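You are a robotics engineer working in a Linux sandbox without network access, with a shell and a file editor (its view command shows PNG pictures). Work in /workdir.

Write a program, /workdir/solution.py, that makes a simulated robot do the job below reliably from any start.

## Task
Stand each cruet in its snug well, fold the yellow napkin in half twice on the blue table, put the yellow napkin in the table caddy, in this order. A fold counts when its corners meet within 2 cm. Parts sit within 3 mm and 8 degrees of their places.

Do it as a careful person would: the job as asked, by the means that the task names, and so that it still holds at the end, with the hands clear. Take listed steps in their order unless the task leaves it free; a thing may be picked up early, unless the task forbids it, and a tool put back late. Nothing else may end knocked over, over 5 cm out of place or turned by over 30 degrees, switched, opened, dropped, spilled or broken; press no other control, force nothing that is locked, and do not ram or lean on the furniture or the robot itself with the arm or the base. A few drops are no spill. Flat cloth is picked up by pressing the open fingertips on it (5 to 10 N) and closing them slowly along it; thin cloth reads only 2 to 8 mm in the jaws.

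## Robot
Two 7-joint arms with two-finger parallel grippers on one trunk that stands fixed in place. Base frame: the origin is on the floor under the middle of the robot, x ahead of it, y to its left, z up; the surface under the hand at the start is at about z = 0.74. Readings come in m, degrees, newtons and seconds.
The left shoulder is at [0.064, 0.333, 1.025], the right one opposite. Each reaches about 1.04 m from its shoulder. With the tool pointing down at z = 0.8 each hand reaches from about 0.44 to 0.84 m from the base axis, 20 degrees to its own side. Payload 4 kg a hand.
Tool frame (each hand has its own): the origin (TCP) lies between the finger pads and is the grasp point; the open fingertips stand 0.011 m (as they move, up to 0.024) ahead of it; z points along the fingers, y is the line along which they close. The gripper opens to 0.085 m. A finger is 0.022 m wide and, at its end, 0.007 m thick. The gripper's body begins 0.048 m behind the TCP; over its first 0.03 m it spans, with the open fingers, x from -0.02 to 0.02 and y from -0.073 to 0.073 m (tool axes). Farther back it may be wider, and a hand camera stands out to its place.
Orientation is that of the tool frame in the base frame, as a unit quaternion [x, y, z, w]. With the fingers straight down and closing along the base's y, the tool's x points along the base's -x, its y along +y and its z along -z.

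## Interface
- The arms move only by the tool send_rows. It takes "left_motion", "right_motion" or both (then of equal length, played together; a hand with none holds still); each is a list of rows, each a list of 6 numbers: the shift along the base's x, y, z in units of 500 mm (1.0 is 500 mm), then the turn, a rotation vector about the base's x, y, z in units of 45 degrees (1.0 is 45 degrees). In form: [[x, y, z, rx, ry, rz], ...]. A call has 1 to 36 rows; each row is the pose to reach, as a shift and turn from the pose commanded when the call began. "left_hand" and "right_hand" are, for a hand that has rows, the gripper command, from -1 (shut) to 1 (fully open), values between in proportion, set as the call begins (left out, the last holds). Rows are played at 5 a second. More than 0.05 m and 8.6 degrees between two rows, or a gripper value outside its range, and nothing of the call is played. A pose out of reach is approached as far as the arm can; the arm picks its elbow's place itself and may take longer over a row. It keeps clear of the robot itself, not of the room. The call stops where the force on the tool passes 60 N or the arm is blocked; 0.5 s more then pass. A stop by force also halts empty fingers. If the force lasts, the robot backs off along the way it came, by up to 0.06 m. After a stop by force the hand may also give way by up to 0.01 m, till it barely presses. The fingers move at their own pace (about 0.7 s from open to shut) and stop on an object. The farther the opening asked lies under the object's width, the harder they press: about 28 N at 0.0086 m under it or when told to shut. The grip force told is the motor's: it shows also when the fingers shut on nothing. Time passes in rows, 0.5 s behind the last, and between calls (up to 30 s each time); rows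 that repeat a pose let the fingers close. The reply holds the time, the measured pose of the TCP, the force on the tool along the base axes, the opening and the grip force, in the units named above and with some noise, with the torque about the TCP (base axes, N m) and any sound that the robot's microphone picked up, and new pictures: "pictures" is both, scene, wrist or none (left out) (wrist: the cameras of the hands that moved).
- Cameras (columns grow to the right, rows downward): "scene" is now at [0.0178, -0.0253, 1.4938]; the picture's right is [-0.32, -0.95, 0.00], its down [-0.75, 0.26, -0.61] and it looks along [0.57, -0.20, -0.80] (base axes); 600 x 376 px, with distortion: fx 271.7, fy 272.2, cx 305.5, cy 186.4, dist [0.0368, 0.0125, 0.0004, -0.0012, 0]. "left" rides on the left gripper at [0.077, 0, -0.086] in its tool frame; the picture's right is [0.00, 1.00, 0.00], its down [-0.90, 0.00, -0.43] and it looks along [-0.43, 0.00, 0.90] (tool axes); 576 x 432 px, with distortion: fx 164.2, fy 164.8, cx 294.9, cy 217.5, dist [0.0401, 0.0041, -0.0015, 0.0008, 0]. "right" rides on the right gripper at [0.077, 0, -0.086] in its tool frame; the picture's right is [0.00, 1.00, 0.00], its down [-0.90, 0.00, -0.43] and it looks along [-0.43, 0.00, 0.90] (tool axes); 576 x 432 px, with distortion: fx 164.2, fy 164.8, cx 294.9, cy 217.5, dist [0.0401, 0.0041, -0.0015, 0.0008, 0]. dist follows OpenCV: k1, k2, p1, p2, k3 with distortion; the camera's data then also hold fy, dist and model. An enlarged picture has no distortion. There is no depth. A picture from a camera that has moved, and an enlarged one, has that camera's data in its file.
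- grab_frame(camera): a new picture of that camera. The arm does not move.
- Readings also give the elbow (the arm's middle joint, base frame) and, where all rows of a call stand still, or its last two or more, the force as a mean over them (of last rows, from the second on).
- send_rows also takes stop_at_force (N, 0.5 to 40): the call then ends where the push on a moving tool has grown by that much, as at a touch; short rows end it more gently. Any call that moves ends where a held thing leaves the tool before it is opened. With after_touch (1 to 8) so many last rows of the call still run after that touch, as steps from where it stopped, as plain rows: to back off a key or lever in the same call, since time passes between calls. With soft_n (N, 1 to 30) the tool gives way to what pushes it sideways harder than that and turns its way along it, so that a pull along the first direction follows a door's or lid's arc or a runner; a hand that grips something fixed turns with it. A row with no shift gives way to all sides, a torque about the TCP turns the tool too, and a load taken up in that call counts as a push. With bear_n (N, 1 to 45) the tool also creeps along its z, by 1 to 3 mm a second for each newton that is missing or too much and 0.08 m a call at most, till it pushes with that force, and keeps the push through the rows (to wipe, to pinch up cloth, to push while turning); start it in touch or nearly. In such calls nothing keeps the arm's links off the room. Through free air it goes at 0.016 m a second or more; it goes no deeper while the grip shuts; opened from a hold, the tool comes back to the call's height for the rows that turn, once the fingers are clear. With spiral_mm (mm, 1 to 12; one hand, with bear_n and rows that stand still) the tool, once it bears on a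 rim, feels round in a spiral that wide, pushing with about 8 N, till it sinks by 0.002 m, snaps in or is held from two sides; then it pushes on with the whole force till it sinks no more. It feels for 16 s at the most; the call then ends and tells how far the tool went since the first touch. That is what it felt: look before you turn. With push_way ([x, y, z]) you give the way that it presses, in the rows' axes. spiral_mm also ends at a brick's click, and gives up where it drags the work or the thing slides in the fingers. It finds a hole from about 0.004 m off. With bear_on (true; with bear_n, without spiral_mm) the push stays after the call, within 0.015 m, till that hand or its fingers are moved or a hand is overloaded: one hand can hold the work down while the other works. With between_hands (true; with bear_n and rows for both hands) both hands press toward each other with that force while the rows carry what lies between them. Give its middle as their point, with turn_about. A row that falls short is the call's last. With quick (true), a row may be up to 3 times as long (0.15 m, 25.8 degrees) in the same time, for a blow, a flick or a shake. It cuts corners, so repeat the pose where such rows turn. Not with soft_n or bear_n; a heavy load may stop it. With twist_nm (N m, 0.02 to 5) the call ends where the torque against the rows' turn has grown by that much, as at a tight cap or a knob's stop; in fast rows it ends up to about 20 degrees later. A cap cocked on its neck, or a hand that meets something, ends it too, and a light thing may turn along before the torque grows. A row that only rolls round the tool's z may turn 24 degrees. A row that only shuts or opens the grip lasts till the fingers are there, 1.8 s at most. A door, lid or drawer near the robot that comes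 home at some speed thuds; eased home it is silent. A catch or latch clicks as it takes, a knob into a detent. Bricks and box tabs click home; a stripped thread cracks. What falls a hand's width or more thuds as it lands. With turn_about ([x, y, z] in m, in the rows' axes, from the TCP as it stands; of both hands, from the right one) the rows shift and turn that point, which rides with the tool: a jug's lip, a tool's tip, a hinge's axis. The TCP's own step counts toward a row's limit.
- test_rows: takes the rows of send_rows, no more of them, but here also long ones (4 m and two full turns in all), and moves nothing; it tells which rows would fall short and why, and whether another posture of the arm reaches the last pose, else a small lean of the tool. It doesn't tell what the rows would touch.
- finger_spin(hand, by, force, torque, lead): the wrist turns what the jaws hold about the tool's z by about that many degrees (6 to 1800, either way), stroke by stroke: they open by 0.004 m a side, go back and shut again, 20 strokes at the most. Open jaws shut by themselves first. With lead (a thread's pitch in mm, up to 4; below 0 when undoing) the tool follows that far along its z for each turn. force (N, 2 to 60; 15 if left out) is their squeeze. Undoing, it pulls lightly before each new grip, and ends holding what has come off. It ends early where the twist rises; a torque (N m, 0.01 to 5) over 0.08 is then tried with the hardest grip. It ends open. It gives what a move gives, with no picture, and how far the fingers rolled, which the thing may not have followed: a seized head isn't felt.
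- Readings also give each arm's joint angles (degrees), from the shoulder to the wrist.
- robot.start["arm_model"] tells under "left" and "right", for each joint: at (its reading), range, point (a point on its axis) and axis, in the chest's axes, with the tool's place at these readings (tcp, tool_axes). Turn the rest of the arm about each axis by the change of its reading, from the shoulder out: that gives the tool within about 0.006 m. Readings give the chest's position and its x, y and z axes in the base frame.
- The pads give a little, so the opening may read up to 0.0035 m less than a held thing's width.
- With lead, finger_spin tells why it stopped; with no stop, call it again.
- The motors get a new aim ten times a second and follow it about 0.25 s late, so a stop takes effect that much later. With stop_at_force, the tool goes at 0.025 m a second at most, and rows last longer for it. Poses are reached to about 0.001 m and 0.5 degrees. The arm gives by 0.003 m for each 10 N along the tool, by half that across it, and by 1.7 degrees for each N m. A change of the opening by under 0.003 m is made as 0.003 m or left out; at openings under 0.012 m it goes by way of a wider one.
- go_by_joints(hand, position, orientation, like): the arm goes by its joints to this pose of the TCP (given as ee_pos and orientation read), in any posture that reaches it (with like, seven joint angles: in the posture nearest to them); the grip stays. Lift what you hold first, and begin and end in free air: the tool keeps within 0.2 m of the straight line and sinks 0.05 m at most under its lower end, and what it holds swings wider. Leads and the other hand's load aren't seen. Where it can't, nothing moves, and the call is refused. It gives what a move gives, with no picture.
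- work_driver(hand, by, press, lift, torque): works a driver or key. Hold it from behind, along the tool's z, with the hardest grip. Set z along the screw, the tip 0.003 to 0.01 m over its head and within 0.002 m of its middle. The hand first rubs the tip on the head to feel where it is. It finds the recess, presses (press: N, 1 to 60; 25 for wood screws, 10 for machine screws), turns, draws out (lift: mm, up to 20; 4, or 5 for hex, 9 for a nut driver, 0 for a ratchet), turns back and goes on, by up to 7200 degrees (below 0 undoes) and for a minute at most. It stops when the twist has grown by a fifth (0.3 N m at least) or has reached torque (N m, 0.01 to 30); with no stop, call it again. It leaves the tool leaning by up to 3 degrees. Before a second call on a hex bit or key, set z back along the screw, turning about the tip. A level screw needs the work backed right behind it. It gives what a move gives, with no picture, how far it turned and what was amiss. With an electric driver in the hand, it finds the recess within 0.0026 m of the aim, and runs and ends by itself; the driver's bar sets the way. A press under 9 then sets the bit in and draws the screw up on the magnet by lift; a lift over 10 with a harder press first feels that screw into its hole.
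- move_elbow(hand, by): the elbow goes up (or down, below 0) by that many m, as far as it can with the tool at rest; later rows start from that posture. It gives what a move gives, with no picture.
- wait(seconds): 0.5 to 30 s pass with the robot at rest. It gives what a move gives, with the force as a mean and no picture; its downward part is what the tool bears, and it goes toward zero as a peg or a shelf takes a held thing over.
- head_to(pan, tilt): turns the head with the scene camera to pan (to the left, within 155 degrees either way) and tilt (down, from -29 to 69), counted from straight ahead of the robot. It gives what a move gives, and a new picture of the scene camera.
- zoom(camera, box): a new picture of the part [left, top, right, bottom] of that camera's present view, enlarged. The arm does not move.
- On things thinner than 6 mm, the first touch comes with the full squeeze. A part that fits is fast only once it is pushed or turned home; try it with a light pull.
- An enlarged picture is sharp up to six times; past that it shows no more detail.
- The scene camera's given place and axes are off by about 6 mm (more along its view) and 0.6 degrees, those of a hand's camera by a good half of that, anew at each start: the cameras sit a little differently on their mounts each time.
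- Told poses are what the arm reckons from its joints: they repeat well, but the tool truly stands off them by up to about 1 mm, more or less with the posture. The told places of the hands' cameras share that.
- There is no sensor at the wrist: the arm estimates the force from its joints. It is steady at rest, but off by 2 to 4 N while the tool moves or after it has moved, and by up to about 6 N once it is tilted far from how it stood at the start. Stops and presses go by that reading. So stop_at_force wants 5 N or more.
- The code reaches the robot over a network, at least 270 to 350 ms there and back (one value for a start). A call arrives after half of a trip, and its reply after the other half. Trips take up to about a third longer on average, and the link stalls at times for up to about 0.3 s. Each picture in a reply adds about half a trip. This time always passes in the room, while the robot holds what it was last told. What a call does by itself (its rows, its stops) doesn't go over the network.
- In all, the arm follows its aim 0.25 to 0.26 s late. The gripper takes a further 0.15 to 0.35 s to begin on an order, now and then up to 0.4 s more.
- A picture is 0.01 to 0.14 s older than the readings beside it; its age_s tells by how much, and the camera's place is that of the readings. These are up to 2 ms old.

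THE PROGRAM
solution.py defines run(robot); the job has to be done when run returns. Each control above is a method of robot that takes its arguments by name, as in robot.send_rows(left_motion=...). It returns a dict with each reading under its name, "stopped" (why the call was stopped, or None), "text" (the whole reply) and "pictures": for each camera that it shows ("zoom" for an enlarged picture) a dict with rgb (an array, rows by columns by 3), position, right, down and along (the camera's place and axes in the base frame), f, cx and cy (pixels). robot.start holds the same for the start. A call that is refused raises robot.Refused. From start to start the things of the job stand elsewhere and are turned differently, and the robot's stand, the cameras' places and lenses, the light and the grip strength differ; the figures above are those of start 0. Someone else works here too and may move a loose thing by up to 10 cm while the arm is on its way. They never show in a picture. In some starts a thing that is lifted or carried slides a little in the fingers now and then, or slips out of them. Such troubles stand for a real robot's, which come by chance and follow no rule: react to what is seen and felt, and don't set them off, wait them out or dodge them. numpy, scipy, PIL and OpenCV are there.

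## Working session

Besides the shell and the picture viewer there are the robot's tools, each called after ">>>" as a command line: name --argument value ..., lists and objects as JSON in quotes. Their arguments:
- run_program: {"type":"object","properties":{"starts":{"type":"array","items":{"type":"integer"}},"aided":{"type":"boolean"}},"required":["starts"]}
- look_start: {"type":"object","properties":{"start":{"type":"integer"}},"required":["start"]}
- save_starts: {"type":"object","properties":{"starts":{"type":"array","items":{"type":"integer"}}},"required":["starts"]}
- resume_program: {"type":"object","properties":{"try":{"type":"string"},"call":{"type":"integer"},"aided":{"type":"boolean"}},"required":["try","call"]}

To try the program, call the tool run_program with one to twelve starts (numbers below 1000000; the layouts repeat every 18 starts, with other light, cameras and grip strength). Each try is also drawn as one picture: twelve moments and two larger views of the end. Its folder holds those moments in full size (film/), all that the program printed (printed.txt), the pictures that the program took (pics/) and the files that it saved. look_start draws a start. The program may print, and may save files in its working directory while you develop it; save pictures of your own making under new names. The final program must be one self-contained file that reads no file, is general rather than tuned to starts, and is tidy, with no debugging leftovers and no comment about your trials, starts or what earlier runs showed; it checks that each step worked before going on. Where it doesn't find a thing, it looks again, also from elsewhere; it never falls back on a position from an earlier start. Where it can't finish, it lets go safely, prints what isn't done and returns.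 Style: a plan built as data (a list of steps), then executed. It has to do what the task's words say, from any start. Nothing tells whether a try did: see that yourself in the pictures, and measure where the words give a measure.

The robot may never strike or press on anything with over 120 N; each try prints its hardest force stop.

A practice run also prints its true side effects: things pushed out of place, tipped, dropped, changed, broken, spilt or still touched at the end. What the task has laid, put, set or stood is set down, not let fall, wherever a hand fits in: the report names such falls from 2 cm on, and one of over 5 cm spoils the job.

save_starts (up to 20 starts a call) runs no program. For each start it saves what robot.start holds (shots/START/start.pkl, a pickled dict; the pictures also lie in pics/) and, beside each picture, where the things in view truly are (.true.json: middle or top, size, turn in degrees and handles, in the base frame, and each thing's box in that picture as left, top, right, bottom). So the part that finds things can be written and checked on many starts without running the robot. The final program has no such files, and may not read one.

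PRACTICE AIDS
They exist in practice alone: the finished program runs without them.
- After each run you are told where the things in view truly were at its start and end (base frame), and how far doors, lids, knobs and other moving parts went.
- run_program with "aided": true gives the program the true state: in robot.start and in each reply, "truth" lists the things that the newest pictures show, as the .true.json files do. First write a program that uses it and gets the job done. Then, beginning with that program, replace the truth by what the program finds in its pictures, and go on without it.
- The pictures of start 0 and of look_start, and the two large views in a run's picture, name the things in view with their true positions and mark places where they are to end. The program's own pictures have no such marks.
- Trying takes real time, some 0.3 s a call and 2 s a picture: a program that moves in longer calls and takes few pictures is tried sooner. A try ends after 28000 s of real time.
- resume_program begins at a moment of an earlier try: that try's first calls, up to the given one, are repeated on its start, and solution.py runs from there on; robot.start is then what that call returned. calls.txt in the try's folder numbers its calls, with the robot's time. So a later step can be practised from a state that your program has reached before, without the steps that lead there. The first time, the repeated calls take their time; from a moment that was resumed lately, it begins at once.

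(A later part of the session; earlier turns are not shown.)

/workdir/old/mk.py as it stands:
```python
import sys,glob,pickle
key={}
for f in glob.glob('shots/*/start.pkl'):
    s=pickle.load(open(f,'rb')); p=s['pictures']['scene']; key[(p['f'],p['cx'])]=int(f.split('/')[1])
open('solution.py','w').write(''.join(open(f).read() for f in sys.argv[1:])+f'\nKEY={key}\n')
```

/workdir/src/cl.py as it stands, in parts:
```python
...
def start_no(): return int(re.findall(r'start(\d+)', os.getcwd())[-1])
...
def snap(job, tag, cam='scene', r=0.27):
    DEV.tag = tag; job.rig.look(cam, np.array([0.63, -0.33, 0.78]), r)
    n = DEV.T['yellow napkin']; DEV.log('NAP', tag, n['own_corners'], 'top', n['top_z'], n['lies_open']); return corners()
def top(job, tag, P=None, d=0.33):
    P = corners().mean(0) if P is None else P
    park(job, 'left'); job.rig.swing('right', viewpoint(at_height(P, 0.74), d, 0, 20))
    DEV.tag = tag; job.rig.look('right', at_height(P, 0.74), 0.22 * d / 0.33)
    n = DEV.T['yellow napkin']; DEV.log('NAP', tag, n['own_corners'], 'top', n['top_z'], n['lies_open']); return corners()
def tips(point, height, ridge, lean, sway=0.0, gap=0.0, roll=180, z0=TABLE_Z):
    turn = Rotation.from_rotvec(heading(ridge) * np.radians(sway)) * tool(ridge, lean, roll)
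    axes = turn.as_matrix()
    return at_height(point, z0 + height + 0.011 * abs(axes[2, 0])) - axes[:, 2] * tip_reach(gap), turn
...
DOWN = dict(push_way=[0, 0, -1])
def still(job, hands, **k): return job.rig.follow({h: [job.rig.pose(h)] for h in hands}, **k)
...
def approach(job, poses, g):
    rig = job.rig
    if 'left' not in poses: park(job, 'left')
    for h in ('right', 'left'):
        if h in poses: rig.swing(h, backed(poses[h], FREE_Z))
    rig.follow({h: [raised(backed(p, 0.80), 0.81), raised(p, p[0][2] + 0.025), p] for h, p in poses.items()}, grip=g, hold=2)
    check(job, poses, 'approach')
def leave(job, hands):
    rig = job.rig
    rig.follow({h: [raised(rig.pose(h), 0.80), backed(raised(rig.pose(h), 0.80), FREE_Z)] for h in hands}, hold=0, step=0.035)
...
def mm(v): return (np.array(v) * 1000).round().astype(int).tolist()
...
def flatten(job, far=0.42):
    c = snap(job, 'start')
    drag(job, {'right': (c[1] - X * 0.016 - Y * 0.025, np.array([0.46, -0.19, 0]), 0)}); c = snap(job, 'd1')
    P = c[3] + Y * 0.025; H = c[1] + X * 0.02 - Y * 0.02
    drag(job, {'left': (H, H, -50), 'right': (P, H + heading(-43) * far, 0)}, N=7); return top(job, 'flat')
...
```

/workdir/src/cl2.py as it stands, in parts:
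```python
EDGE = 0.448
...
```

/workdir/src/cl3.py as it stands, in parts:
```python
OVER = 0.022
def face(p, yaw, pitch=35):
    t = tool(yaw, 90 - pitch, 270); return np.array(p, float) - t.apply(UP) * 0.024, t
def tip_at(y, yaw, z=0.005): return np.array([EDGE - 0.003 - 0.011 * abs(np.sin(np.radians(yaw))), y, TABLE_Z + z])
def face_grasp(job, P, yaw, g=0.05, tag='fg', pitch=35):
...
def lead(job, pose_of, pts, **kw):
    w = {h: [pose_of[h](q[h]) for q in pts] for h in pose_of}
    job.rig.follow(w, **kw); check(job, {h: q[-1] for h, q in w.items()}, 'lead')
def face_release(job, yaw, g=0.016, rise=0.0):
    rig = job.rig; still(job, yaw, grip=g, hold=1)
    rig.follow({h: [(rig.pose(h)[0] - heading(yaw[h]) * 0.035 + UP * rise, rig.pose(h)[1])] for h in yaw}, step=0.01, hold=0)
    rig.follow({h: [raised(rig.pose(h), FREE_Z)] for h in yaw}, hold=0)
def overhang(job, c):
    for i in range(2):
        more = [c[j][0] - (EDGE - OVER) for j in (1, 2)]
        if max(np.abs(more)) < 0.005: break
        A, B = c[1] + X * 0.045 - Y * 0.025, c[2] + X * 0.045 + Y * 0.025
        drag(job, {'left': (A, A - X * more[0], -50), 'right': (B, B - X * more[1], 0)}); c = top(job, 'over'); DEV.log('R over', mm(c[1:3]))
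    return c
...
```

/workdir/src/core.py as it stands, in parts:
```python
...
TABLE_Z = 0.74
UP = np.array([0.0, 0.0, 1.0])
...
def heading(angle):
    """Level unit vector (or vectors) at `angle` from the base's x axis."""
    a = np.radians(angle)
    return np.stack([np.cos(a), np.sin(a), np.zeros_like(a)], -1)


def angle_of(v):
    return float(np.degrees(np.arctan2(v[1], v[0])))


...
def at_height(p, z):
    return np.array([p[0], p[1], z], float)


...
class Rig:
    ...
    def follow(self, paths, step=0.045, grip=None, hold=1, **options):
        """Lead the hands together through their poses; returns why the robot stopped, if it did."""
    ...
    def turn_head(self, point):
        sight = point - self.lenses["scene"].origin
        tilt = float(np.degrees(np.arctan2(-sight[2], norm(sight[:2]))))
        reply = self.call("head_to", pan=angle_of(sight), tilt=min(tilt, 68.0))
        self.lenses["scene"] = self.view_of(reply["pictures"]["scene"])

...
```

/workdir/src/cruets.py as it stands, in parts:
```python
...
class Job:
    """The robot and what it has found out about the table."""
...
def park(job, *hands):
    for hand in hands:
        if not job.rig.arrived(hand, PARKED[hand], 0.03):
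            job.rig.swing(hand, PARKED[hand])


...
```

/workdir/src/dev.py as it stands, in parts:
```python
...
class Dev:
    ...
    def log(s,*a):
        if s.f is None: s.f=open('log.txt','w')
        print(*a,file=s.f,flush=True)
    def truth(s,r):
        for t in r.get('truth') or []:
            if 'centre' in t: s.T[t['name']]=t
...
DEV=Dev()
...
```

```bash
cd /workdir; cat src/dev.py src/main0.py mk.py mv.py lg.py lib.py; cat src/sight.py
```

```text
import pickle, os
np.set_printoptions(precision=4, suppress=True, linewidth=200)
class Dev:
    def __init__(s): s.f=None; s.T={}; s.n=0; s.tag=''; s.last=None
    def log(s,*a):
        if s.f is None: s.f=open('log.txt','w')
        print(*a,file=s.f,flush=True)
    def truth(s,r):
        for t in r.get('truth') or []:
            if 'centre' in t: s.T[t['name']]=t
    def off(s,c,st):
        t=s.T.get(c.name+' cruet')
        return '' if t is None else f"err {((st.foot+st.axis*c.height/2-t['centre'])*1000).round(1)}"
    def called(s,rig,name,args,r):
        s.n+=1; s.truth(r)
        if name=='zoom':
            p=dict(r['pictures']['zoom']); p['rgb']=cv2.imencode('.png',p['rgb'][...,::-1])[1]
            pickle.dump(dict(pic=p,cam=args['camera'],tag=s.tag,err=rig.camera_errors[args['camera']].copy(),truth=r.get('truth'),
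                state={k:v for k,v in rig.state.items() if k not in('pictures','text','truth','arm_model')}),open(f'v{s.n:03d}_{s.tag}.pkl','wb'))
            s.log(s.n,'zoom',args['camera'],s.tag); return
        hs=[h for h in HANDS if h+'_motion' in args or args.get('hand')==h]
        st=rig.state
        s.log(s.n,name,'t',st['time'],{k:v for k,v in args.items() if 'motion' not in k and k not in('position','orientation','like')},
              *[f"{h} {st[h+'_ee_pos']} F {st[h+'_contact_force']} gap {st[h+'_finger_gap']} q {[round(x) for x in st[h+'_joint angles']]}" for h in hs],'STOP '+r['stopped'] if r.get('stopped') else '')
        extra=[l for l in r.get('text','').split('\n') if l.strip() and not l.startswith(('left','right','time','chest','head','truth','stopped'))]
        if extra: s.log('     ',' | '.join(extra)[:400])
DEV=Dev()
def load_view(f,corrected=True):
    d=pickle.load(open(f,'rb')); p=dict(d['pic']); p['rgb']=np.ascontiguousarray(cv2.imdecode(p['rgb'],1)[...,::-1])
    v=Rig.view_of(p); v=v.corrected(d['err']) if corrected else v
    v.d=d; return v

def run(robot):
    job = Job(robot); DEV.truth(robot.start)
    def do(f, *a):
        for i in range(3):
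            try: return f(job, *a)
            except Failure as e: print('retry:', e); DEV.log('FAIL', e)
    do(find_table); do(measure_wells); do(find_cruets)
    for c in cruet_order(job): do(stand_cruet, c)
    view_table(job)
import sys
final='--final' in sys.argv
parts=[open(f'src/{a}.py').read() for a in sys.argv[1:] if not a.startswith('--')]
s=''.join(parts)
if final: s=''.join(l for l in s.splitlines(True) if not l.rstrip().endswith('#dbg'))
open('solution.py','w').write(s)
compile(s,'solution.py','exec')
import sys,glob,re,pickle,cv2,numpy as np
# usage: mv.py runglob tagregex W cols
fs=[f for d in sorted(glob.glob(f'runs/{sys.argv[1]}'),key=lambda d:(d[:8],int(re.findall(r'start(\d+)',d)[0]))) for f in sorted(glob.glob(d+'/v*.pkl')) if re.search(sys.argv[2],f.split('/')[-1][:-4])]
W=int(sys.argv[3]); cols=int(sys.argv[4]); H=W*3//4; rows=[]
for f in fs:
    im=cv2.imdecode(pickle.load(open(f,'rb'))['pic']['rgb'],1); s=min(W/im.shape[1],H/im.shape[0]); im=cv2.resize(im,None,fx=s,fy=s,interpolation=cv2.INTER_AREA)
    o=np.zeros((H,W,3),np.uint8); o[:im.shape[0],:im.shape[1]]=im[:H,:W]
    cv2.putText(o,f.split('start')[1][:-4],(3,12),0,0.42,(0,0,255),1); rows.append(o)
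while len(rows)%cols: rows.append(rows[0]*0)
cv2.imwrite('my/a.png',np.vstack([np.hstack(rows[i:i+cols]) for i in range(0,len(rows),cols)])); print(len(fs))
import sys,re,glob
# lg.py run pattern before after
L=open(glob.glob(f'runs/{sys.argv[1]}/log.txt')[0]).read().split('\n')
b,a=int(sys.argv[3]),int(sys.argv[4]); last=-1
for i,l in enumerate(L):
    if re.search(sys.argv[2],l):
        for j in range(max(i-b,last+1),min(len(L),i+a+1)):
            s=L[j].replace('send_rows ','').replace("'",'').replace('right_hand','rh').replace('left_hand','lh').replace('stopped in row','row').replace('the force on the tool changed by as much as was asked','force')
            s=re.sub(r'(\d\.\d{4})\d+',r'\1',s); s=re.sub(r'; the commanded pose.*','',s)
            if len(sys.argv)<6: s=re.sub(r' q \[[^\]]*\]','',s)
            print(s[:210]); last=j
import sys,glob,os
def load(*parts):
    g={}
    for p in parts: exec(compile(open(f'/workdir/src/{p}.py').read(),f'/workdir/src/{p}.py','exec'),g)
    g['DEV'].f=open(os.devnull,'w')
    sys._getframe(1).f_globals.update({k:v for k,v in g.items() if not k.startswith('__')})
    return g


# ---------------------------------------------------------------- edges

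def tones(view):
    """The picture on a square-root scale, where edges in light and in shade weigh alike."""
    return cv2.GaussianBlur(np.sqrt(view.rgb.astype(np.float32) + 8), (0, 0), 0.9)


def find_edges(view, image, points, normals, span):
    """Search along each normal for an edge: any change of colour, or in one channel a darkening.

    Returns the pixels found, the normals in the picture scaled to metres, and which are clear.
    """
    steps = np.linspace(-span, span, 41)
    lines = view.pixels(points[:, None] + normals[:, None] * steps[:, None])
    across = (lines[:, -1] - lines[:, 0]) / (2 * span)
    slope = np.gradient(sample(image, lines), axis=1)
    slope = (norm(slope) if slope.ndim == 3 else -slope) / (norm(across)[:, None] * (steps[1] - steps[0]))
    slope = ndimage.gaussian_filter1d(slope, 1.0, axis=1)
    best = (slope * (1 - 0.5 * (steps / span) ** 2)).argmax(1)
    rows = np.arange(len(points))
    clear = view.inside(lines).all(1) & (slope[rows, best] > 0.12) & (best > 1) & (best < len(steps) - 2)
    tangent = view.pixels(points + 1e-4 * np.cross(normals, unit(points - view.origin))) - view.pixels(points)
    square = unit(tangent[:, ::-1] * [1, -1])
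    return lines[rows, best], square * norm(points - view.origin)[:, None] / view.focal, clear


def settle(misses, start, expected, spread):
    """Robust least squares on edge distances, with the result expected within `spread`."""
    def weighted(x):
        d = misses(x) / 0.0004
        return np.r_[d / (1 + d * d / 2) ** 0.35, (x - expected) / spread]
    return least_squares(weighted, start, x_scale=spread, max_nfev=25).x


# ---------------------------------------------------------------- the cruets

Cruet = namedtuple("Cruet", "name diameter height necked colour well")
CRUETS = (Cruet("herb", 0.021, 0.060, False, (62, 95, 45), 0.1225),
          Cruet("pepper", 0.026, 0.066, False, (55, 44, 35), 0.085),
          Cruet("salt", 0.031, 0.072, False, (190, 175, 160), 0.0425),
          Cruet("mustard", 0.036, 0.060, False, (125, 66, 33), -0.005),
          Cruet("vinegar", 0.041, 0.095, True, (115, 40, 35), -0.0575),
          Cruet("oil", 0.046, 0.105, True, (190, 138, 38), -0.115))
STEEL, CORK = (185, 183, 182), (210, 155, 95)
Stance = namedtuple("Stance", "foot axis")


def profile(cruet):
    """Radius and height of the corners of a cruet's side, from the foot up."""
    r, h = cruet.diameter / 2, cruet.height
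    top = [(r, h - 0.052), (0.008, h - 0.030), (0.008, h - 0.004), (0.0045, h)] if cruet.necked else [(r, h - 0.005), (0.003, h)]
    return np.array([(0, 0), (r, 0), *top, (0, h)])


def outline(cruet, stance, eye, spacing=0.003):
    """Points on the edges of a cruet as seen from `eye`, with normals square to the line of sight."""
    to_eye = eye - stance.foot
    rise = to_eye @ stance.axis
    ahead = unit(to_eye - rise * stance.axis + 1e-9)
    aside, away = np.cross(stance.axis, ahead), to_eye @ ahead
    corners = profile(cruet)
    faces = unit(np.diff(corners, axis=0)[:, ::-1] * [1, -1])
    marks = []
    for low, high, (out, up) in zip(corners[1:-2], corners[2:-1], faces[1:-1]):
        for r, h in np.linspace(low, high, int(norm(high - low) / spacing) + 2)[1:-1]:
            cosine = (r - up / out * (rise - h)) / max(away, 1e-6)
            if abs(cosine) < 1:
                marks += [(r, h, side * np.arccos(cosine), out, up) for side in (1, -1)]
    for i, ((r, h), below, above) in enumerate(zip(corners[1:-1], faces[:-1], faces[1:])):
        if below[0] * above[1] - below[1] * above[0] <= 0:
            continue
        for angle in np.linspace(-np.pi, np.pi, int(2 * np.pi * r / spacing), endpoint=False):
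            sight = np.array([away * np.cos(angle) - r, rise - h])
            cap_rim = i == 1 and not cruet.necked and above @ sight > 0
            if cap_rim or (below @ sight) * (above @ sight) < 0:
                marks.append((r, h, angle, *unit(sight[::-1] * [1, -1])))
    r, h, angle, out, up = np.array(marks).T[..., None]
    radial = np.cos(angle) * ahead + np.sin(angle) * aside
    return stance.foot + r * radial + h * stance.axis, out * radial + up * stance.axis


def edge_field(view):
    """Edge direction as a doubled angle, its length near 1 on clear edges and near 0 elsewhere."""
    image = tones(view)
    dx, dy = (cv2.Sobel(image, -1, *order, scale=1 / 8) for order in ((1, 0), (0, 1)))
    xx, yy, xy = (cv2.GaussianBlur((a * b).sum(-1), (0, 0), 0.8) for a, b in ((dx, dx), (dy, dy), (dx, dy)))
    return np.dstack([xx - yy, 2 * xy]) / (xx + yy + 0.3 ** 2)[..., None]


def outline_scores(view, field, cruet, stance, shifts):
    """How well the outline lies on edges of the picture, for each shift of the cruet."""
    points, normals = outline(cruet, stance, view.origin, 0.005)
    along = view.pixels(points + 1e-4 * np.cross(normals, unit(points - view.origin))) - view.pixels(points)
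    angle = 2 * np.arctan2(along[:, 0], -along[:, 1])
    pixels = view.pixels(points + shifts[:, None])
    agree = (sample(field, pixels) * np.stack([np.cos(angle), np.sin(angle)], -1)).sum(-1)
    return np.where(view.inside(pixels), agree, 0).mean(1)


def likeness(rgb, colour):
    """1 where a colour is met, falling toward 0 with a different tint or a very different brightness."""
    seen, wanted = rgb.astype(float) + 8, np.array(colour) + 8.0
    tint = seen / seen.sum(-1, keepdims=True) - wanted / wanted.sum()
    return np.exp(-(norm(tint) / 0.09) ** 2 - (np.log(seen.max(-1) / wanted.max()) / 0.8) ** 2)


def colour_scores(view, cruet, stance, shifts):
    """How well body and stopper show their colours, for each shift of the cruet."""
    to_eye = view.origin - stance.foot
    ahead = unit(to_eye - (to_eye @ stance.axis) * stance.axis + 1e-9)
    around = Rotation.from_rotvec(np.radians([-35, 0, 35])[:, None] * stance.axis).apply(ahead)
    r, h = cruet.diameter / 2, cruet.height
    body = [(r, 0.03), (0.7 * r, h - 0.042)] if cruet.necked else [(r, 0.015), (r, 0.033)]
    stopper = [(0.007, h - 0.004)] if cruet.necked else [(0.8 * r, h - 0.004)]
    scores = []
    for marks, colour in ((body, cruet.colour), (stopper, CORK if cruet.necked else STEEL)):
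        points = np.vstack([stance.foot + around * out + stance.axis * up for out, up in marks])
        pixels = view.pixels(points + shifts[:, None])
        scores.append((likeness(sample(view.rgb, pixels), colour) * view.inside(pixels)).mean(1))
    return 0.6 * scores[0] + 0.4 * scores[1]


def match_scores(views, fields, cruet, stance, shifts):
    return np.mean([outline_scores(view, field, cruet, stance, shifts) + 0.5 * colour_scores(view, cruet, stance, shifts)
                    for view, field in zip(views, fields)], 0)


def spot_cruet(views, cruet, chart, z, axes=(UP,), count=4):
    """The best matches on the chart for a cruet with its foot at height z, as (score, stance)."""
    views = [view.coarse(at_height(chart.xy.mean((0, 1)), z), 0.0009) for view in views]
    fields, block, matches = [edge_field(view) for view in views], int(0.07 / chart.cell), []
    bare = np.all([blueness(chart.draw(view, z + 0.02)[0]) > 0.1 for view in views], 0)
    for axis in axes:
        scores = np.zeros(bare.shape)
        for i, j in np.ndindex(*(-(-np.array(bare.shape) // block))):
            part = np.s_[i * block:(i + 1) * block, j * block:(j + 1) * block]
            if bare[part].all():
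                continue
            middle = chart.xy[part].mean((0, 1))
            shifts = np.pad((chart.xy[part] - middle).reshape(-1, 2), ((0, 0), (0, 1)))
            stance = Stance(at_height(middle, z), axis)
            scores[part] = match_scores(views, fields, cruet, stance, shifts).reshape(scores[part].shape)
        peaks = np.argwhere((scores == ndimage.maximum_filter(scores, int(0.02 / chart.cell))) & (scores > 0.3))
        matches += [(scores[tuple(index)], Stance(chart.place(index, z), axis)) for index in peaks]
    return sorted(matches, key=lambda match: -match[0])[:count]


def fit_cruet(views, cruet, stance, shift_spread, lean_spread, spans=(0.003, 0.002, 0.001)):
    """Move a cruet's outline onto the edges in the views; returns its stance and the share matched."""
    views = [view.coarse(stance.foot, 0.0004) for view in views]
    images, pivot = [tones(view) for view in views], cruet.height / 2
    middle, sideways = stance.foot + stance.axis * pivot, np.linalg.svd(stance.axis[None])[2][1:]
    spread = np.r_[shift_spread, np.radians([lean_spread, lean_spread])]

    def carried(x, points):
        return middle + x[:3] + Rotation.from_rotvec(x[3:] @ sideways).apply(points - middle)

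    def stance_at(x):
        foot, above = carried(x, np.array([stance.foot, stance.foot + stance.axis]))
        return Stance(foot, above - foot)

    x = np.zeros(5)
    for span in spans:
        found, total = [], 0
        for view, image in zip(views, images):
            points, normals = outline(cruet, stance_at(x), view.origin, 0.002)
            pixels, squares, clear = find_edges(view, image, points, normals, span)
            rest = middle + Rotation.from_rotvec(-x[3:] @ sideways).apply(points - middle - x[:3])
            found.append((view, rest[clear], pixels[clear], squares[clear]))
            total += len(points)

        def misses(x):
            return np.concatenate([((view.pixels(carried(x, rest)) - pixels) * squares).sum(1)
                                   for view, rest, pixels, squares in found if len(rest)] + [[1.0]])
        x = settle(misses, x, np.zeros(5), spread)
    return stance_at(x), float(np.sum(np.abs(misses(x)) < 0.0005)) / total


# ---------------------------------------------------------------- the caddy

CADDY_SIDE, CADDY_TOP, CADDY_FLOOR = 0.30, 0.767, 0.747
WELL_ROW, WELL_LIP = 0.114, 0.0053


class Caddy(namedtuple("Caddy", "x y yaw")):
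    """The caddy's middle, and the direction of its row of wells from the widest to the narrowest."""

    def point(self, along, across, z):
        along, across = np.asarray(along, float)[..., None], np.asarray(across, float)[..., None]
        return np.array([self.x, self.y, z]) + along * heading(self.yaw) + across * heading(self.yaw + 90)

    def well(self, cruet):
        return self.point(cruet.well, WELL_ROW, CADDY_FLOOR)

    def lips(self, cruets):
        """Points on the outer edge of the steel lips of these cruets' wells, with their normals."""
        normals = heading(self.yaw + np.arange(0, 360, 6))
        points = [at_height(self.well(c), CADDY_TOP) + normals * (c.diameter / 2 + WELL_LIP) for c in cruets]
        return np.vstack(points), np.tile(normals, (len(cruets), 1))


class Chart:
    """A level grid over the table, rows along x and columns along y."""

    def __init__(self, low, high, cell):
        self.low, self.cell = np.array(low[:2], float), cell
        self.xy = np.stack(np.meshgrid(*(np.arange(a, b, cell) for a, b in zip(low[:2], high[:2])), indexing="ij"), -1)

    @classmethod
    def around(cls, point, radius, cell):
        return cls(np.array(point[:2]) - radius, np.array(point[:2]) + radius, cell)

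    def draw(self, view, z, image=None):
        """The picture laid on the plane at height z, and where it has anything to show."""
        pixels = view.pixels(np.dstack([self.xy, np.full(self.xy.shape[:2], z)]))
        return sample(view.rgb if image is None else image, pixels), view.inside(pixels)

    def place(self, index, z):
        return at_height(self.low + np.array(index) * self.cell, z)


def blueness(rgb):
    """Above 0 on the table top, well below 0 on wood, cork and the napkin's yellow."""
    rgb = rgb.astype(np.float32)
    return (rgb[..., 2] - rgb[..., 0]) / (rgb[..., 2] + rgb[..., 0] + 20)


def steel(view):
    return tones(view).min(-1)


def spot_caddy(view, chart, yaws):
    """The best match for a wooden square on blue with a row of steel rings along one side."""
    rgb, seen = chart.draw(view, CADDY_TOP)
    wood = np.clip(-blueness(rgb) * 6, -1, 1) * seen
    bright = chart.draw(view, CADDY_TOP, steel(view))[0]
    thin = np.clip(bright - cv2.GaussianBlur(bright, (0, 0), 0.004 / chart.cell), -2, 2) * seen
    cells = int(0.24 / chart.cell)
    offsets = np.stack(np.mgrid[-cells:cells + 1, -cells:cells + 1], -1) * chart.cell
    best = (-np.inf, None)
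    for yaw in yaws:
        along, across = offsets @ heading(yaw)[:2], offsets @ heading(yaw + 90)[:2]
        edge = np.maximum(np.abs(along), np.abs(across)) - CADDY_SIDE / 2
        square = np.where(np.abs(edge) < 0.015, -np.sign(edge), 0)
        rings = sum(np.exp(-((np.hypot(along - c.well, across - WELL_ROW) - c.diameter / 2 - 0.003) / 0.002) ** 2) for c in CRUETS)
        score = sum(cv2.filter2D(image.astype(np.float32), -1, kernel / np.abs(kernel).sum(), borderType=cv2.BORDER_CONSTANT)
                    for image, kernel in ((wood, square), (thin, rings)))
        index = np.unravel_index(score.argmax(), score.shape)
        best = max(best, (score[index], Caddy(*chart.place(index, 0)[:2], float(yaw))))
    return best[1], best[0]


def fit_caddy(views, caddy, cruets, with_camera=False, spans=(0.004, 0.0025, 0.0015, 0.001)):
    """Move the wells' lips onto their edges in the views, if asked together with the camera's error.

    Returns the caddy, that error and the share of the edges matched in the worst view.
    """
    images = [steel(view) for view in views]
    start = x = np.r_[caddy, np.zeros(6)]
    spread = np.r_[0.01, 0.01, 3.0, np.array([0.002] * 3 + [0.003] * 3) * (1 if with_camera else 1e-4)]
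    for span in spans:
        points, normals = Caddy(*x[:3]).lips(cruets)
        found = [find_edges(view.corrected(x[3:]), image, points, normals, span) for view, image in zip(views, images)]

        def by_view(x):
            lips = Caddy(*x[:3]).lips(cruets)[0]
            return [((view.corrected(x[3:]).pixels(lips) - pixels) * squares).sum(1)[clear]
                    for view, (pixels, squares, clear) in zip(views, found)]
        x = settle(lambda x: np.concatenate(by_view(x)), x, start, spread)
    shares = [np.sum(np.abs(d) < 0.0005) / max(view.inside(view.pixels(points)).sum(), 40) for view, d in zip(views, by_view(x))]
    return Caddy(*x[:3]), x[3:], float(min(shares))


def spot_table(view):
    """The outline of the largest blue area at the height of the table, or None."""
    chart = Chart((0.1, -1.3), (1.5, 1.3), 0.005)
    rgb, seen = chart.draw(view, TABLE_Z)
    blue = (blueness(rgb) > 0.1) & seen
    blue &= rgb[..., 2] > 0.45 * np.median(rgb[..., 2][blue]) if blue.any() else False
    labels, count = ndimage.label(ndimage.binary_opening(blue, iterations=2))
    sizes = np.bincount(labels.ravel())[1:] * chart.cell ** 2
    if not count or sizes.max() < 0.15:
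        return None
    return cv2.convexHull(chart.xy[labels == 1 + sizes.argmax()].astype(np.float32))[:, 0]
```

```bash
cd /workdir; cat src/cruets.py
```

```text
# ---------------------------------------------------------------- what is known, and looking

PARKED = {"left": (np.array([0.32, 0.42, 1.10]), tool(20, 0)), "right": (np.array([0.33, -0.72, 1.08]), tool(-50, 0))}
TRAY_FLOOR = 0.746


class Job:
    """The robot and what it has found out about the table."""

    def __init__(self, robot):
        self.rig = Rig(robot)
        self.table = None
        self.caddy = None
        self.stances = {}
        self.seated = set()
        self.last_seen = []

    def on_table(self, point):
        """How far inside the table's outline a point lies."""
        return cv2.pointPolygonTest(self.table, (float(point[0]), float(point[1])), True)

    def standing(self, cruet):
        return Stance(self.caddy.well(cruet), UP) if cruet in self.seated else self.stances[cruet]

    def posts(self, but=None):
        """The cruets as upright cylinders: rows of x, y, radius and height of the top."""
        return np.array([post for cruet in self.stances if cruet != but
                         for post in posts_of(cruet, self.standing(cruet))]).reshape(-1, 4)


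def posts_of(cruet, stance):
    corners = profile(cruet)[2:-1]
    if stance.axis[2] < 0.7:
        return [(*(stance.foot + stance.axis * h)[:2], cruet.diameter / 2, stance.foot[2] + cruet.diameter / 2)
                for h in np.arange(0.005, cruet.height, 0.01)]
    steps = [(r, h) for low, high in zip(corners, corners[1:]) for r, h in np.linspace(low, high, 3)]
    return [(*stance.foot[:2], r, stance.foot[2] + h) for r, h in steps]


def park(job, *hands):
    for hand in hands:
        if not job.rig.arrived(hand, PARKED[hand], 0.03):
            job.rig.swing(hand, PARKED[hand])


def view_table(job):
    """The head camera's picture of the whole table, with both arms out of the way."""
    park(job, *HANDS)
    DEV.tag = "table"  #dbg
    return job.rig.look("scene", at_height(job.table.mean(0), TABLE_Z), 0.6)


def find_table(job):
    park(job, *HANDS)
    for pan in (0, -45, 45):
        job.rig.turn_head(heading(pan) * 0.7 + UP * TABLE_Z)
        DEV.tag = "room"  #dbg
        job.table = spot_table(job.rig.look("scene", heading(pan) * 0.7 + UP * TABLE_Z, 2.0))
        if job.table is not None:
            job.rig.turn_head(at_height((job.table.min(0) + job.table.max(0)) / 2, TABLE_Z) * [0.85, 1, 1])
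            outline_now = spot_table(view_table(job))
            job.table = job.table if outline_now is None else outline_now
            return
    raise Failure("no blue table is in sight")


def find_caddy(job):
    """Find the caddy roughly, with the head camera."""
    yaws = np.arange(0, 360, 3) if job.caddy is None else job.caddy.yaw + np.arange(-45, 46, 2)
    caddy, score = spot_caddy(view_table(job), Chart(job.table.min(0) - 0.1, job.table.max(0) + 0.1, 0.003), yaws)
    DEV.log("caddy", caddy, score)  #dbg
    if score < 0.7:
        raise Failure("the caddy is not in sight")
    job.caddy = caddy


def view_wells(job, tilt=45, roll=180, distance=0.26):
    middle = job.caddy.point(0, WELL_ROW, CADDY_TOP)
    job.rig.swing("right", viewpoint(middle, distance, job.rig.arms["right"].bearing(middle), tilt, roll))
    DEV.tag = "wells"  #dbg
    return job.rig.look("right", middle, 0.17)


def measure_wells(job):
    """Look at the wells from four sides, for the caddy's place and the right camera's true mounting."""
    find_caddy(job)
    job.rig.camera_errors["right"] = np.zeros(6)
    views = [view_wells(job, *angles) for angles in ((45, 100, 0.28), (58, 180, 0.36), (45, 260, 0.28), (40, 180, 0.28))]
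    guess, _ = spot_caddy(views[-1], Chart.around(job.caddy, 0.2, 0.002), job.caddy.yaw + np.arange(-6, 7, 1.5))
    caddy, error, share = fit_caddy(views, guess, CRUETS, True, (0.005, 0.005, 0.003, 0.002, 0.001))
    DEV.log("calibrated", caddy, error * 1000, share)  #dbg
    if share < 0.55:
        raise Failure("the views of the wells do not agree")
    job.caddy, job.rig.camera_errors["right"] = caddy, error


def track_caddy(job, view, cruet):
    """Bring the caddy's place up to date from a close view; tells whether the cruet's well was seen."""
    for wide in (False, True):
        guess = job.caddy
        if wide:
            guess, _ = spot_caddy(view, Chart.around(guess, 0.3, 0.002), guess.yaw + np.arange(-20, 21, 1.5))
        caddy = fit_caddy([view], guess, CRUETS)[0]
        caddy, _, share = fit_caddy([view], caddy, [cruet], spans=(0.001,))
        DEV.log("track", wide, np.array(caddy) - job.caddy, share)  #dbg
        if share > 0.5:
            job.caddy = caddy
            return True
    return False


def ground_under(views, cruet, foot):
    """The height of what a cruet stands on: the blue table, or else a tray."""
    ring = at_height(foot, TABLE_Z) + heading(np.arange(0, 360, 15)) * (cruet.diameter / 2 + 0.003)
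    blue = np.mean([blueness(sample(view.rgb, view.pixels(ring)[None])) > 0.05 for view in views])
    return TABLE_Z if blue > 0.25 else TRAY_FLOOR


def survey(job, cruets, spot):
    """Look at a spot from three sides with the right hand, and note which of the cruets are there."""
    rig, spot = job.rig, at_height(spot, 0.77)
    views = []
    for turn, tilt in ((-40, 28), (0, 15), (40, 28)):
        rig.swing("right", viewpoint(spot, 0.36, rig.arms["right"].bearing(spot) + turn, tilt))
        DEV.tag = "survey"  #dbg
        views.append(rig.look("right", spot, 0.22))
    matches = [(score, cruet, stance) for cruet in cruets
               for score, stance in spot_cruet(views, cruet, Chart.around(spot, 0.23, 0.002), TABLE_Z + 0.004)]
    for score, cruet, stance in sorted(matches, key=lambda match: -match[0]):
        crowded = any(norm(job.standing(other).foot - stance.foot) < (other.diameter + cruet.diameter) / 2
                      for other in job.stances)
        if cruet in job.stances or crowded or score < 0.55 or job.on_table(stance.foot) < -0.02:
            continue
        foot = at_height(stance.foot, ground_under(views, cruet, stance.foot))
        stance, share = fit_cruet(views, cruet, Stance(foot, UP), (0.003, 0.003, 0.0002), 0.02)
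        DEV.log("found", cruet.name, round(score, 2), stance.foot, round(share, 2), DEV.off(cruet, stance))  #dbg
        if share > 0.55:
            job.stances[cruet] = stance


def find_cruets(job, spots=()):
    """Find all cruets whose place is not known: first at the given spots, then where the head sees a likeness."""
    spots, searched = list(spots), []
    for _ in range(4):
        missing = [cruet for cruet in CRUETS if cruet not in job.stances]
        if not missing:
            return
        if not spots:
            view, chart = view_table(job), Chart(job.table.min(0), job.table.max(0), 0.003)
            hints = [[stance.foot for _, stance in spot_cruet([view], cruet, chart, TABLE_Z, count=12)
                      if all(norm((stance.foot - old)[:2]) > 0.1 for old in searched)] for cruet in missing]
            hints = np.array([places[0] for places in hints if places])
            if not len(hints):
                break
            hints = hints[norm(hints - hints[norm(hints[:, None] - hints).sum(1).argmin()]) < 0.3]
            spots = [(hints.min(0) + hints.max(0)) / 2]
        searched.append(spots.pop(0))
        survey(job, missing, searched[-1])
    missing = [cruet.name for cruet in CRUETS if cruet not in job.stances]
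    if missing:
        raise Failure("not found: " + ", ".join(missing))


# ---------------------------------------------------------------- standing the cruets in their wells

GRASP_HEIGHT = 0.048
PICK_PLAY, PLACE_PLAY = 0.014, 0.006
Carry = namedtuple("Carry", "merit room tilt pick_yaw place_yaw")


def hand_spheres(gap):
    """The hand as spheres in the tool frame: rows of x, y, z and radius."""
    half, tip = gap / 2, tip_reach(gap)
    links = ((0.007, 0.004, 0.004, 0.005), (0.007, 0.004, 0.014, 0.005), (0.007, 0.004, 0.024, 0.005),
             (0.005, 0.007, 0.034, 0.009), (0.009, 0.008, 0.047, 0.011), (0.004, 0.022, 0.050, 0.010))
    finger = [(side * x, half + y, tip - back, r) for x, y, back, r in links for side in (1, -1)]
    finger += [(0, half / 2 + 0.042, -0.058, 0.013), (0, 0.058, -0.08, 0.014)]
    body = [(0, 0, z, 0.04) for z in (-0.10, -0.13)] + [(0, 0, z, 0.048) for z in (-0.17, -0.21, -0.26, -0.31)]
    camera = [(0.08, y, -0.10, 0.03) for y in (-0.02, 0, 0.02)]
    return np.array(finger + [(x, -y, z, r) for x, y, z, r in finger] + body + camera)


def clearance(pose, spheres, posts):
    """The least distance between spheres that ride on the tool and upright cylinders."""
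    if not len(posts):
        return 1.0
    centres = (pose[0] + pose[1].apply(spheres[:, :3]))[:, None]
    beside, above = norm(centres[..., :2] - posts[:, :2]) - posts[:, 2], centres[..., 2] - posts[:, 3]
    distance = np.hypot(np.maximum(beside, 0), np.maximum(above, 0)) + np.minimum(np.maximum(beside, above), 0)
    return float((distance - spheres[:, 3:]).min())


def best_heading(arm, point, tilt, gap, posts):
    """The roomiest way to reach a point at this tilt, as (merit, room, yaw)."""
    spheres, options = hand_spheres(gap), []
    for turn in range(-80, 81, 10):
        yaw = arm.bearing(point) + turn
        if 0.30 < arm.stretch((point, tool(yaw, tilt))) < WRIST_REACH - 0.005:
            room = clearance((point, tool(yaw, tilt)), spheres, posts)
            options.append((min(room, 0.012) - abs(turn) * 3e-5, room, yaw))
    for merit, room, yaw in sorted(options, reverse=True):
        postures = [arm.solve((point + UP * lift, tool(yaw, tilt))) for lift in (0, 0.12)]
        if all(joints is not None for joints in postures):
            straight_wrist = max(0, 25 - min(joints[5] for joints in postures))
            return merit - 1e-4 * straight_wrist, room, yaw
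    return -1.0, -1.0, 0.0


def plan_carry(job, cruet):
    """The tilt and the two headings that leave the hand most room at the cruet and at its well."""
    arm, posts, options = job.rig.arms["right"], job.posts(cruet), []
    for tilt in range(30 if cruet.necked else 14, 56, 8):
        pick = best_heading(arm, job.stances[cruet].foot + UP * GRASP_HEIGHT, tilt, cruet.diameter + PICK_PLAY, posts)
        place = best_heading(arm, job.caddy.well(cruet) + UP * GRASP_HEIGHT, tilt, cruet.diameter + PLACE_PLAY, posts)
        merit = min(pick[0], place[0]) + 0.3 * max(pick[0], place[0]) - tilt * 2e-5
        options.append(Carry(merit, min(pick[1], place[1]), tilt, pick[2], place[2]))
    return max(options)


def cruet_order(job):
    """Narrow ones first, so that no tall one stands beside the next well, unless one is hemmed in."""
    order, seated = [], set(job.seated)
    while len(order) < len(CRUETS):
        rooms = {}
        for cruet in CRUETS:
            if cruet not in order and max(rooms.values(), default=0) < 0.005:
                rooms[cruet] = plan_carry(job, cruet).room
        order.append(max(rooms, key=rooms.get))
        job.seated.add(order[-1])
    job.seated = seated
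    return order


def sight_cruet(job, cruet, stance, within):
    """Look for a cruet within some distance of where it should stand; returns its stance or None."""
    view = job.rig.look("right", stance.foot + UP * cruet.height / 2, 0.07 + within)
    for score, match in spot_cruet([view], cruet, Chart.around(stance.foot, within, 0.001), stance.foot[2], count=2):
        match, share = fit_cruet([view], cruet, match, (0.003, 0.003, 0.0001), 0.02)
        DEV.log("sight", cruet.name, round(score, 2), round(share, 2), (match.foot - stance.foot) * 1000, DEV.off(cruet, match))  #dbg
        if score > 0.4 and share > 0.6:
            return match
    return None


def refit_cruet(job, cruet, stance):
    """The cruet's exact stance from right above it, or None if it is not there."""
    view = job.rig.look("right", stance.foot + UP * cruet.height * 0.7, 0.05)
    match, share = fit_cruet([view], cruet, stance, (0.003, 0.003, 0.0001), 0.02, (0.004, 0.003, 0.002, 0.001))
    DEV.log("refit", cruet.name, round(share, 2), (match.foot - stance.foot) * 1000, DEV.off(cruet, match))  #dbg
    return match if share > 0.5 and norm(match.foot - stance.foot) < 0.006 else None


def lose(job, cruet, spot, why):
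    """Note that a cruet has to be looked for, and give up this attempt."""
    job.stances.pop(cruet, None)
    job.seated.discard(cruet)
    job.last_seen = [spot]
    raise Failure(f"the {cruet.name} cruet {why}")


def pick_cruet(job, cruet):
    """Grasp a standing cruet; returns the carry and where its foot is from the TCP, in tool axes."""
    rig, stance = job.rig, job.stances[cruet]
    carry = plan_carry(job, cruet)
    DEV.log("PLAN", cruet.name, carry); DEV.tag = cruet.name + "_hover"  #dbg
    if carry.room < -0.002:
        raise Failure(f"there is no room for the hand at the {cruet.name} cruet")
    turn = tool(carry.pick_yaw, carry.tilt)
    rig.swing("right", viewpoint(stance.foot + UP * 0.03, 0.30, carry.pick_yaw, min(carry.tilt, 25)))
    rig.grip("right", FULL_GAP)
    stance = sight_cruet(job, cruet, stance, 0.01) or lose(job, cruet, stance.foot, "is no longer where it stood")
    over = (stance.foot + UP * (cruet.height + 0.03), turn)
    rig.move("right", raised(over, 0.90), over, grip=cruet.diameter + PICK_PLAY)
    DEV.tag = cruet.name + "_near"  #dbg
    if not rig.arrived("right", over):
        raise Failure(f"the hand does not get over the {cruet.name} cruet")
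    stance = refit_cruet(job, cruet, stance) or lose(job, cruet, stance.foot, "is no longer where it stood")
    job.stances[cruet] = stance
    grasp = (stance.foot + UP * GRASP_HEIGHT, turn)
    rig.move("right", raised(grasp, over[0][2]), grasp, step=0.02, stop_at_force=9)
    DEV.tag = cruet.name + "_open"  #dbg
    if not rig.arrived("right", grasp) or refit_cruet(job, cruet, stance) is None:
        lose(job, cruet, stance.foot, "is not between the fingers")
    rig.grip("right", 0.0)
    if abs(rig.gap("right") - cruet.diameter + 0.0007) > 0.002:
        gap = rig.gap("right")
        rig.grip("right", cruet.diameter + PICK_PLAY)
        lose(job, cruet, stance.foot, f"was not grasped: the fingers read {gap * 1000:.0f} mm")
    DEV.tag = cruet.name + "_held"  #dbg
    stance = refit_cruet(job, cruet, stance) or stance
    p, r = rig.pose("right")
    return carry, r.inv().apply(stance.foot - p)


def holds(job, cruet):
    return job.rig.gap("right") > cruet.diameter - 0.005


def carry_cruet(job, cruet, goal):
    """Take the held cruet to above `goal`, no higher than the other cruets make it necessary."""
    rig, start, posts = job.rig, job.rig.pose("right"), job.posts(cruet)
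    load = np.r_[start[1].inv().apply(UP * (cruet.diameter / 2 - GRASP_HEIGHT - 0.015)), cruet.diameter / 2]
    spheres, turn = np.vstack([hand_spheres(cruet.diameter), load]), (goal[1] * start[1].inv()).as_rotvec()
    for z in np.arange(0.86, 0.95, 0.01):
        way = [(at_height(start[0] + (goal[0] - start[0]) * s, z), Rotation.from_rotvec(turn * s) * start[1])
               for s in np.linspace(0, 1, 40)]
        if min(clearance(pose, spheres, posts) for pose in way) > 0.008:
            break
    stopped = rig.move("right", way[0], way[-1], step=0.035, hold=2)
    if stopped:
        rig.call("wait", seconds=1.0)
    if not holds(job, cruet):
        lose(job, cruet, rig.pose("right")[0], "slipped out of the fingers")
    if not rig.arrived("right", way[-1], 0.01):
        rig.swing("right", way[-1])


def lower_cruet(job, cruet, foot, turn, offset):
    """Lower the held cruet until it bears; returns how far above `foot` it stopped, but for any slide."""
    rig, goal = job.rig, foot - turn.apply(offset)
    rig.move("right", (at_height(goal, rig.pose("right")[0][2]), turn), (goal + UP * 0.045, turn), step=0.03, hold=2)
    drift = at_height(rig.pose("right")[0] - goal, 0)
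    if norm(drift) > 0.003:
        raise Failure(f"the hand does not get the {cruet.name} cruet over its place")
    rig.move("right", (goal + UP * 0.04, turn), (goal - UP * 0.004, turn), step=0.01, stop_at_force=9)
    return rig.pose("right")[0][2] - goal[2]


def release_cruet(job, cruet):
    job.rig.grip("right", cruet.diameter + PLACE_PLAY)
    job.rig.move("right", raised(job.rig.pose("right"), CADDY_FLOOR + cruet.height + 0.05), step=0.03, hold=0)


def insert_cruet(job, cruet, carry, offset):
    """Bring the held cruet to its well and push it home; tells whether it went in."""
    rig, turn = job.rig, tool(carry.place_yaw, carry.tilt)
    for back in (0.07, 0.12, 0.04, 0.10):
        before = job.caddy.well(cruet)
        carry_cruet(job, cruet, (before - heading(carry.place_yaw) * (back + 0.002 * max(0, 40 - carry.tilt)), turn))
        DEV.tag = cruet.name + "_well"  #dbg
        if track_caddy(job, rig.look("right", at_height(before, CADDY_TOP), 0.09 if back == 0.07 else 0.2), cruet):
            if norm(job.caddy.well(cruet) - before) < 0.02:
                break
    else:
        return False
    well = job.caddy.well(cruet)
    left = lower_cruet(job, cruet, well, turn, offset)
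    DEV.log("LOWERED", cruet.name, round(left, 4))  #dbg
    down = dict(hold=2, bear_n=10, push_way=[0, 0, -1])
    if left > 0.0155:
        rig.shift("right", np.zeros(3), spiral_mm=5, **down)
    elif left > 0.002:
        rig.shift("right", np.zeros(3), soft_n=4, **dict(down, hold=8))
    p, r = rig.pose("right")
    DEV.log("SEAT", cruet.name, (p + r.apply(offset) - well) * 1000)  #dbg
    if not holds(job, cruet):
        lose(job, cruet, p, "slipped out of the fingers")
    stands_at = (p + r.apply(offset))[2] - well[2]
    return stands_at < 0.0155 or left - stands_at > 0.012


def set_cruet_aside(job, cruet, offset):
    """Stand the held cruet on the caddy's floor, from where it can be grasped afresh."""
    spot, turn = job.caddy.point(0, -0.02, CADDY_FLOOR), job.rig.pose("right")[1]
    carry_cruet(job, cruet, (spot, turn))
    lower_cruet(job, cruet, spot, turn, offset)
    release_cruet(job, cruet)
    job.stances[cruet] = Stance(spot, UP)


def stand_cruet(job, cruet):
    rig = job.rig
    if cruet not in job.stances:
        find_cruets(job, job.last_seen)
    carry, offset = pick_cruet(job, cruet)
    if not insert_cruet(job, cruet, carry, offset):
        set_cruet_aside(job, cruet, offset)
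        find_caddy(job)
        raise Failure(f"the {cruet.name} cruet did not go into its well")
    p, r = rig.pose("right")
    stance = Stance(at_height(p + r.apply(offset), CADDY_FLOOR), UP)
    release_cruet(job, cruet)
    rig.move("right", raised(viewpoint(stance.foot + UP * 0.04, 0.22, carry.place_yaw, 32), 0.90), grip=FULL_GAP)
    DEV.tag = cruet.name + "_stood"  #dbg
    if sight_cruet(job, cruet, stance, 0.005) is None:
        lose(job, cruet, stance.foot, "is not seen in its well")
    job.seated.add(cruet)
```

```bash
cd /workdir; cat > src/cl4.py <<'EOF'

def cfb(job, c, held, low, ends, yaw, yc, land, tag, inset=0.02, span=0.24):
    """held/low: {hand: corner indices}; ends: {hand: near corner point}"""
    P = {'left': tip_at(ends['left'][1] - inset, yaw['left']), 'right': tip_at(ends['right'][1] + inset, yaw['right'])}; face_grasp(job, P, yaw, tag=tag + 'fg')
    off = {h: at_height(P[h] - ends[h], 0) for h in P}; ym = np.mean([P[h][1] for h in P])
    po = {h: (lambda p, h=h: face(p, yaw[h])) for h in P}
    def at(x, z): return {h: np.array([x, P[h][1] - ym + yc, TABLE_Z + z]) for h in P}
    lead(job, po, [{h: P[h] + UP * 0.05 for h in P}, at(EDGE + 0.03, 0.20), at(EDGE + 0.03, 0.36), at(EDGE - 0.04, 0.36)], step=0.025, hold=2)
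    c = snap(job, tag + 'hang'); DEV.log('R', tag, 'hang', mm(c))
    x = land + span
    lead(job, po, [at(EDGE - 0.03, 0.14), at(x, 0.14)], step=0.02, hold=2)
    c = snap(job, tag + 'comb'); DEV.log('R', tag, 'comb', mm(c))
    T = {h: at(land + off[h][0], 0.01)[h] for h in P}
    lead(job, po, [{h: T[h] + X * 0.15 + UP * 0.14 for h in P}, {h: T[h] + X * 0.04 + UP * 0.05 for h in P}], step=0.015, hold=2)
    c = snap(job, tag + 'near'); DEV.log('R', tag, 'near', mm(c))
    dx = c[low, 0].mean() - land; DEV.log('R', tag, 'dx', mm(dx)); T = {h: T[h] + X * dx for h in P}
    lead(job, po, [{h: T[h] + UP * 0.01 for h in P}, T], step=0.01, hold=2)
    c = snap(job, tag + 'laid'); DEV.log('R', tag, 'laid', mm(c))
    face_release(job, yaw, rise=0.004)
    c = top(job, tag, np.array([land + 0.083, yc, 0.74])); DEV.log('R', tag, 'done', mm(c)); return c
def strip(c):
    A = (c[0] + c[1]) / 2; B = (c[2] + c[3]) / 2; a = angle_of(A - B)
    return at_height((A + B) / 2 + heading(a - 90) * 0.083, 0), a
def turn_one(job, c, by, N, yc):
    rig = job.rig; M, a = strip(c); g = 0.085
    pose = tips(M, 0.004, a - 90, 0, gap=g); approach(job, {'right': pose}, g)
    still(job, ['right'], bear_n=N, **DOWN); p, r = rig.pose('right'); total = 90 + by - a
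    way = []
    for s in np.linspace(0, 1, 7)[1:]:
        t = np.radians(90 * s); x = max(M[0], EDGE + 0.167 * np.sin(t) + 0.083 * np.cos(t))
        way.append((np.array([x, M[1] + (yc - M[1]) * s, p[2]]), Rotation.from_euler('z', total * s, degrees=True) * r))
    way.append((way[-1][0] - X * OVER, way[-1][1]))
    rig.follow({'right': way}, step=0.01, hold=0, bear_n=N, **DOWN); leave(job, ['right'])
def turn_two(job, c, N, yc):
    rig = job.rig; M, a = strip(c); arm = {'left': 0.135, 'right': -0.12}; way = {h: [] for h in arm}
    for s in np.r_[np.linspace(0, 1, 7), 1.1]:
        t = np.radians(90 * min(s, 1)); x = max(M[0], EDGE + 0.167 * np.sin(t) + 0.083 * np.cos(t)) - (OVER if s > 1 else 0); s = min(s, 1)
        m = np.array([x, M[1] + (yc - M[1]) * s, 0]); u = a * (1 - s)
        way['left'].append(tips(m + heading(u) * arm['left'], 0.003, -42, 44, roll=180 - 45 + 90 * s - 0))
        way['right'].append(tips(m + heading(u) * arm['right'], 0.003, u - 45, 0))
    A = {h: w[0] for h, w in way.items()}; approach(job, A, 0); still(job, A, bear_n=N, **DOWN)
    dz = {h: rig.pose(h)[0][2] - A[h][0][2] for h in A}
    rig.follow({h: [(p + UP * dz[h], r) for p, r in w[1:]] for h, w in way.items()}, step=0.012, hold=0, bear_n=N, **DOWN); leave(job, A)
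EOF
cat > src/x8.py <<'EOF'
def trial(robot):
    job = Job(robot); rig = job.rig; DEV.truth(robot.start); k = start_no() // 18
    park(job, 'left'); rig.turn_head(np.array([0.6, -0.3, 0.74]))
    c = overhang(job, flatten(job, 0.40))
    c = cfb(job, c, [1, 2], [0, 3], {'left': c[1], 'right': c[2]}, {'left': -20, 'right': 32}, -0.32, EDGE + 0.02, 'f1')
    print('fold1', mm(c[1] - c[0]), mm(c[2] - c[3]))
    if k < 4: turn_one(job, c, (90, -90)[k % 2], (6, 12)[k // 2], -0.33)
    else: turn_two(job, c, (5, 9)[k % 2], -0.33)
    c = top(job, 'turned', np.array([0.6, -0.33, 0.74])); print('turned', mm(c[1] - c[0]), mm(c[2] - c[3]), mm(c[[0, 3]]))
EOF
python mk.py core dev sight cruets cl cl2 cl3 cl4 x8 && echo ok
```

```text
ok
```

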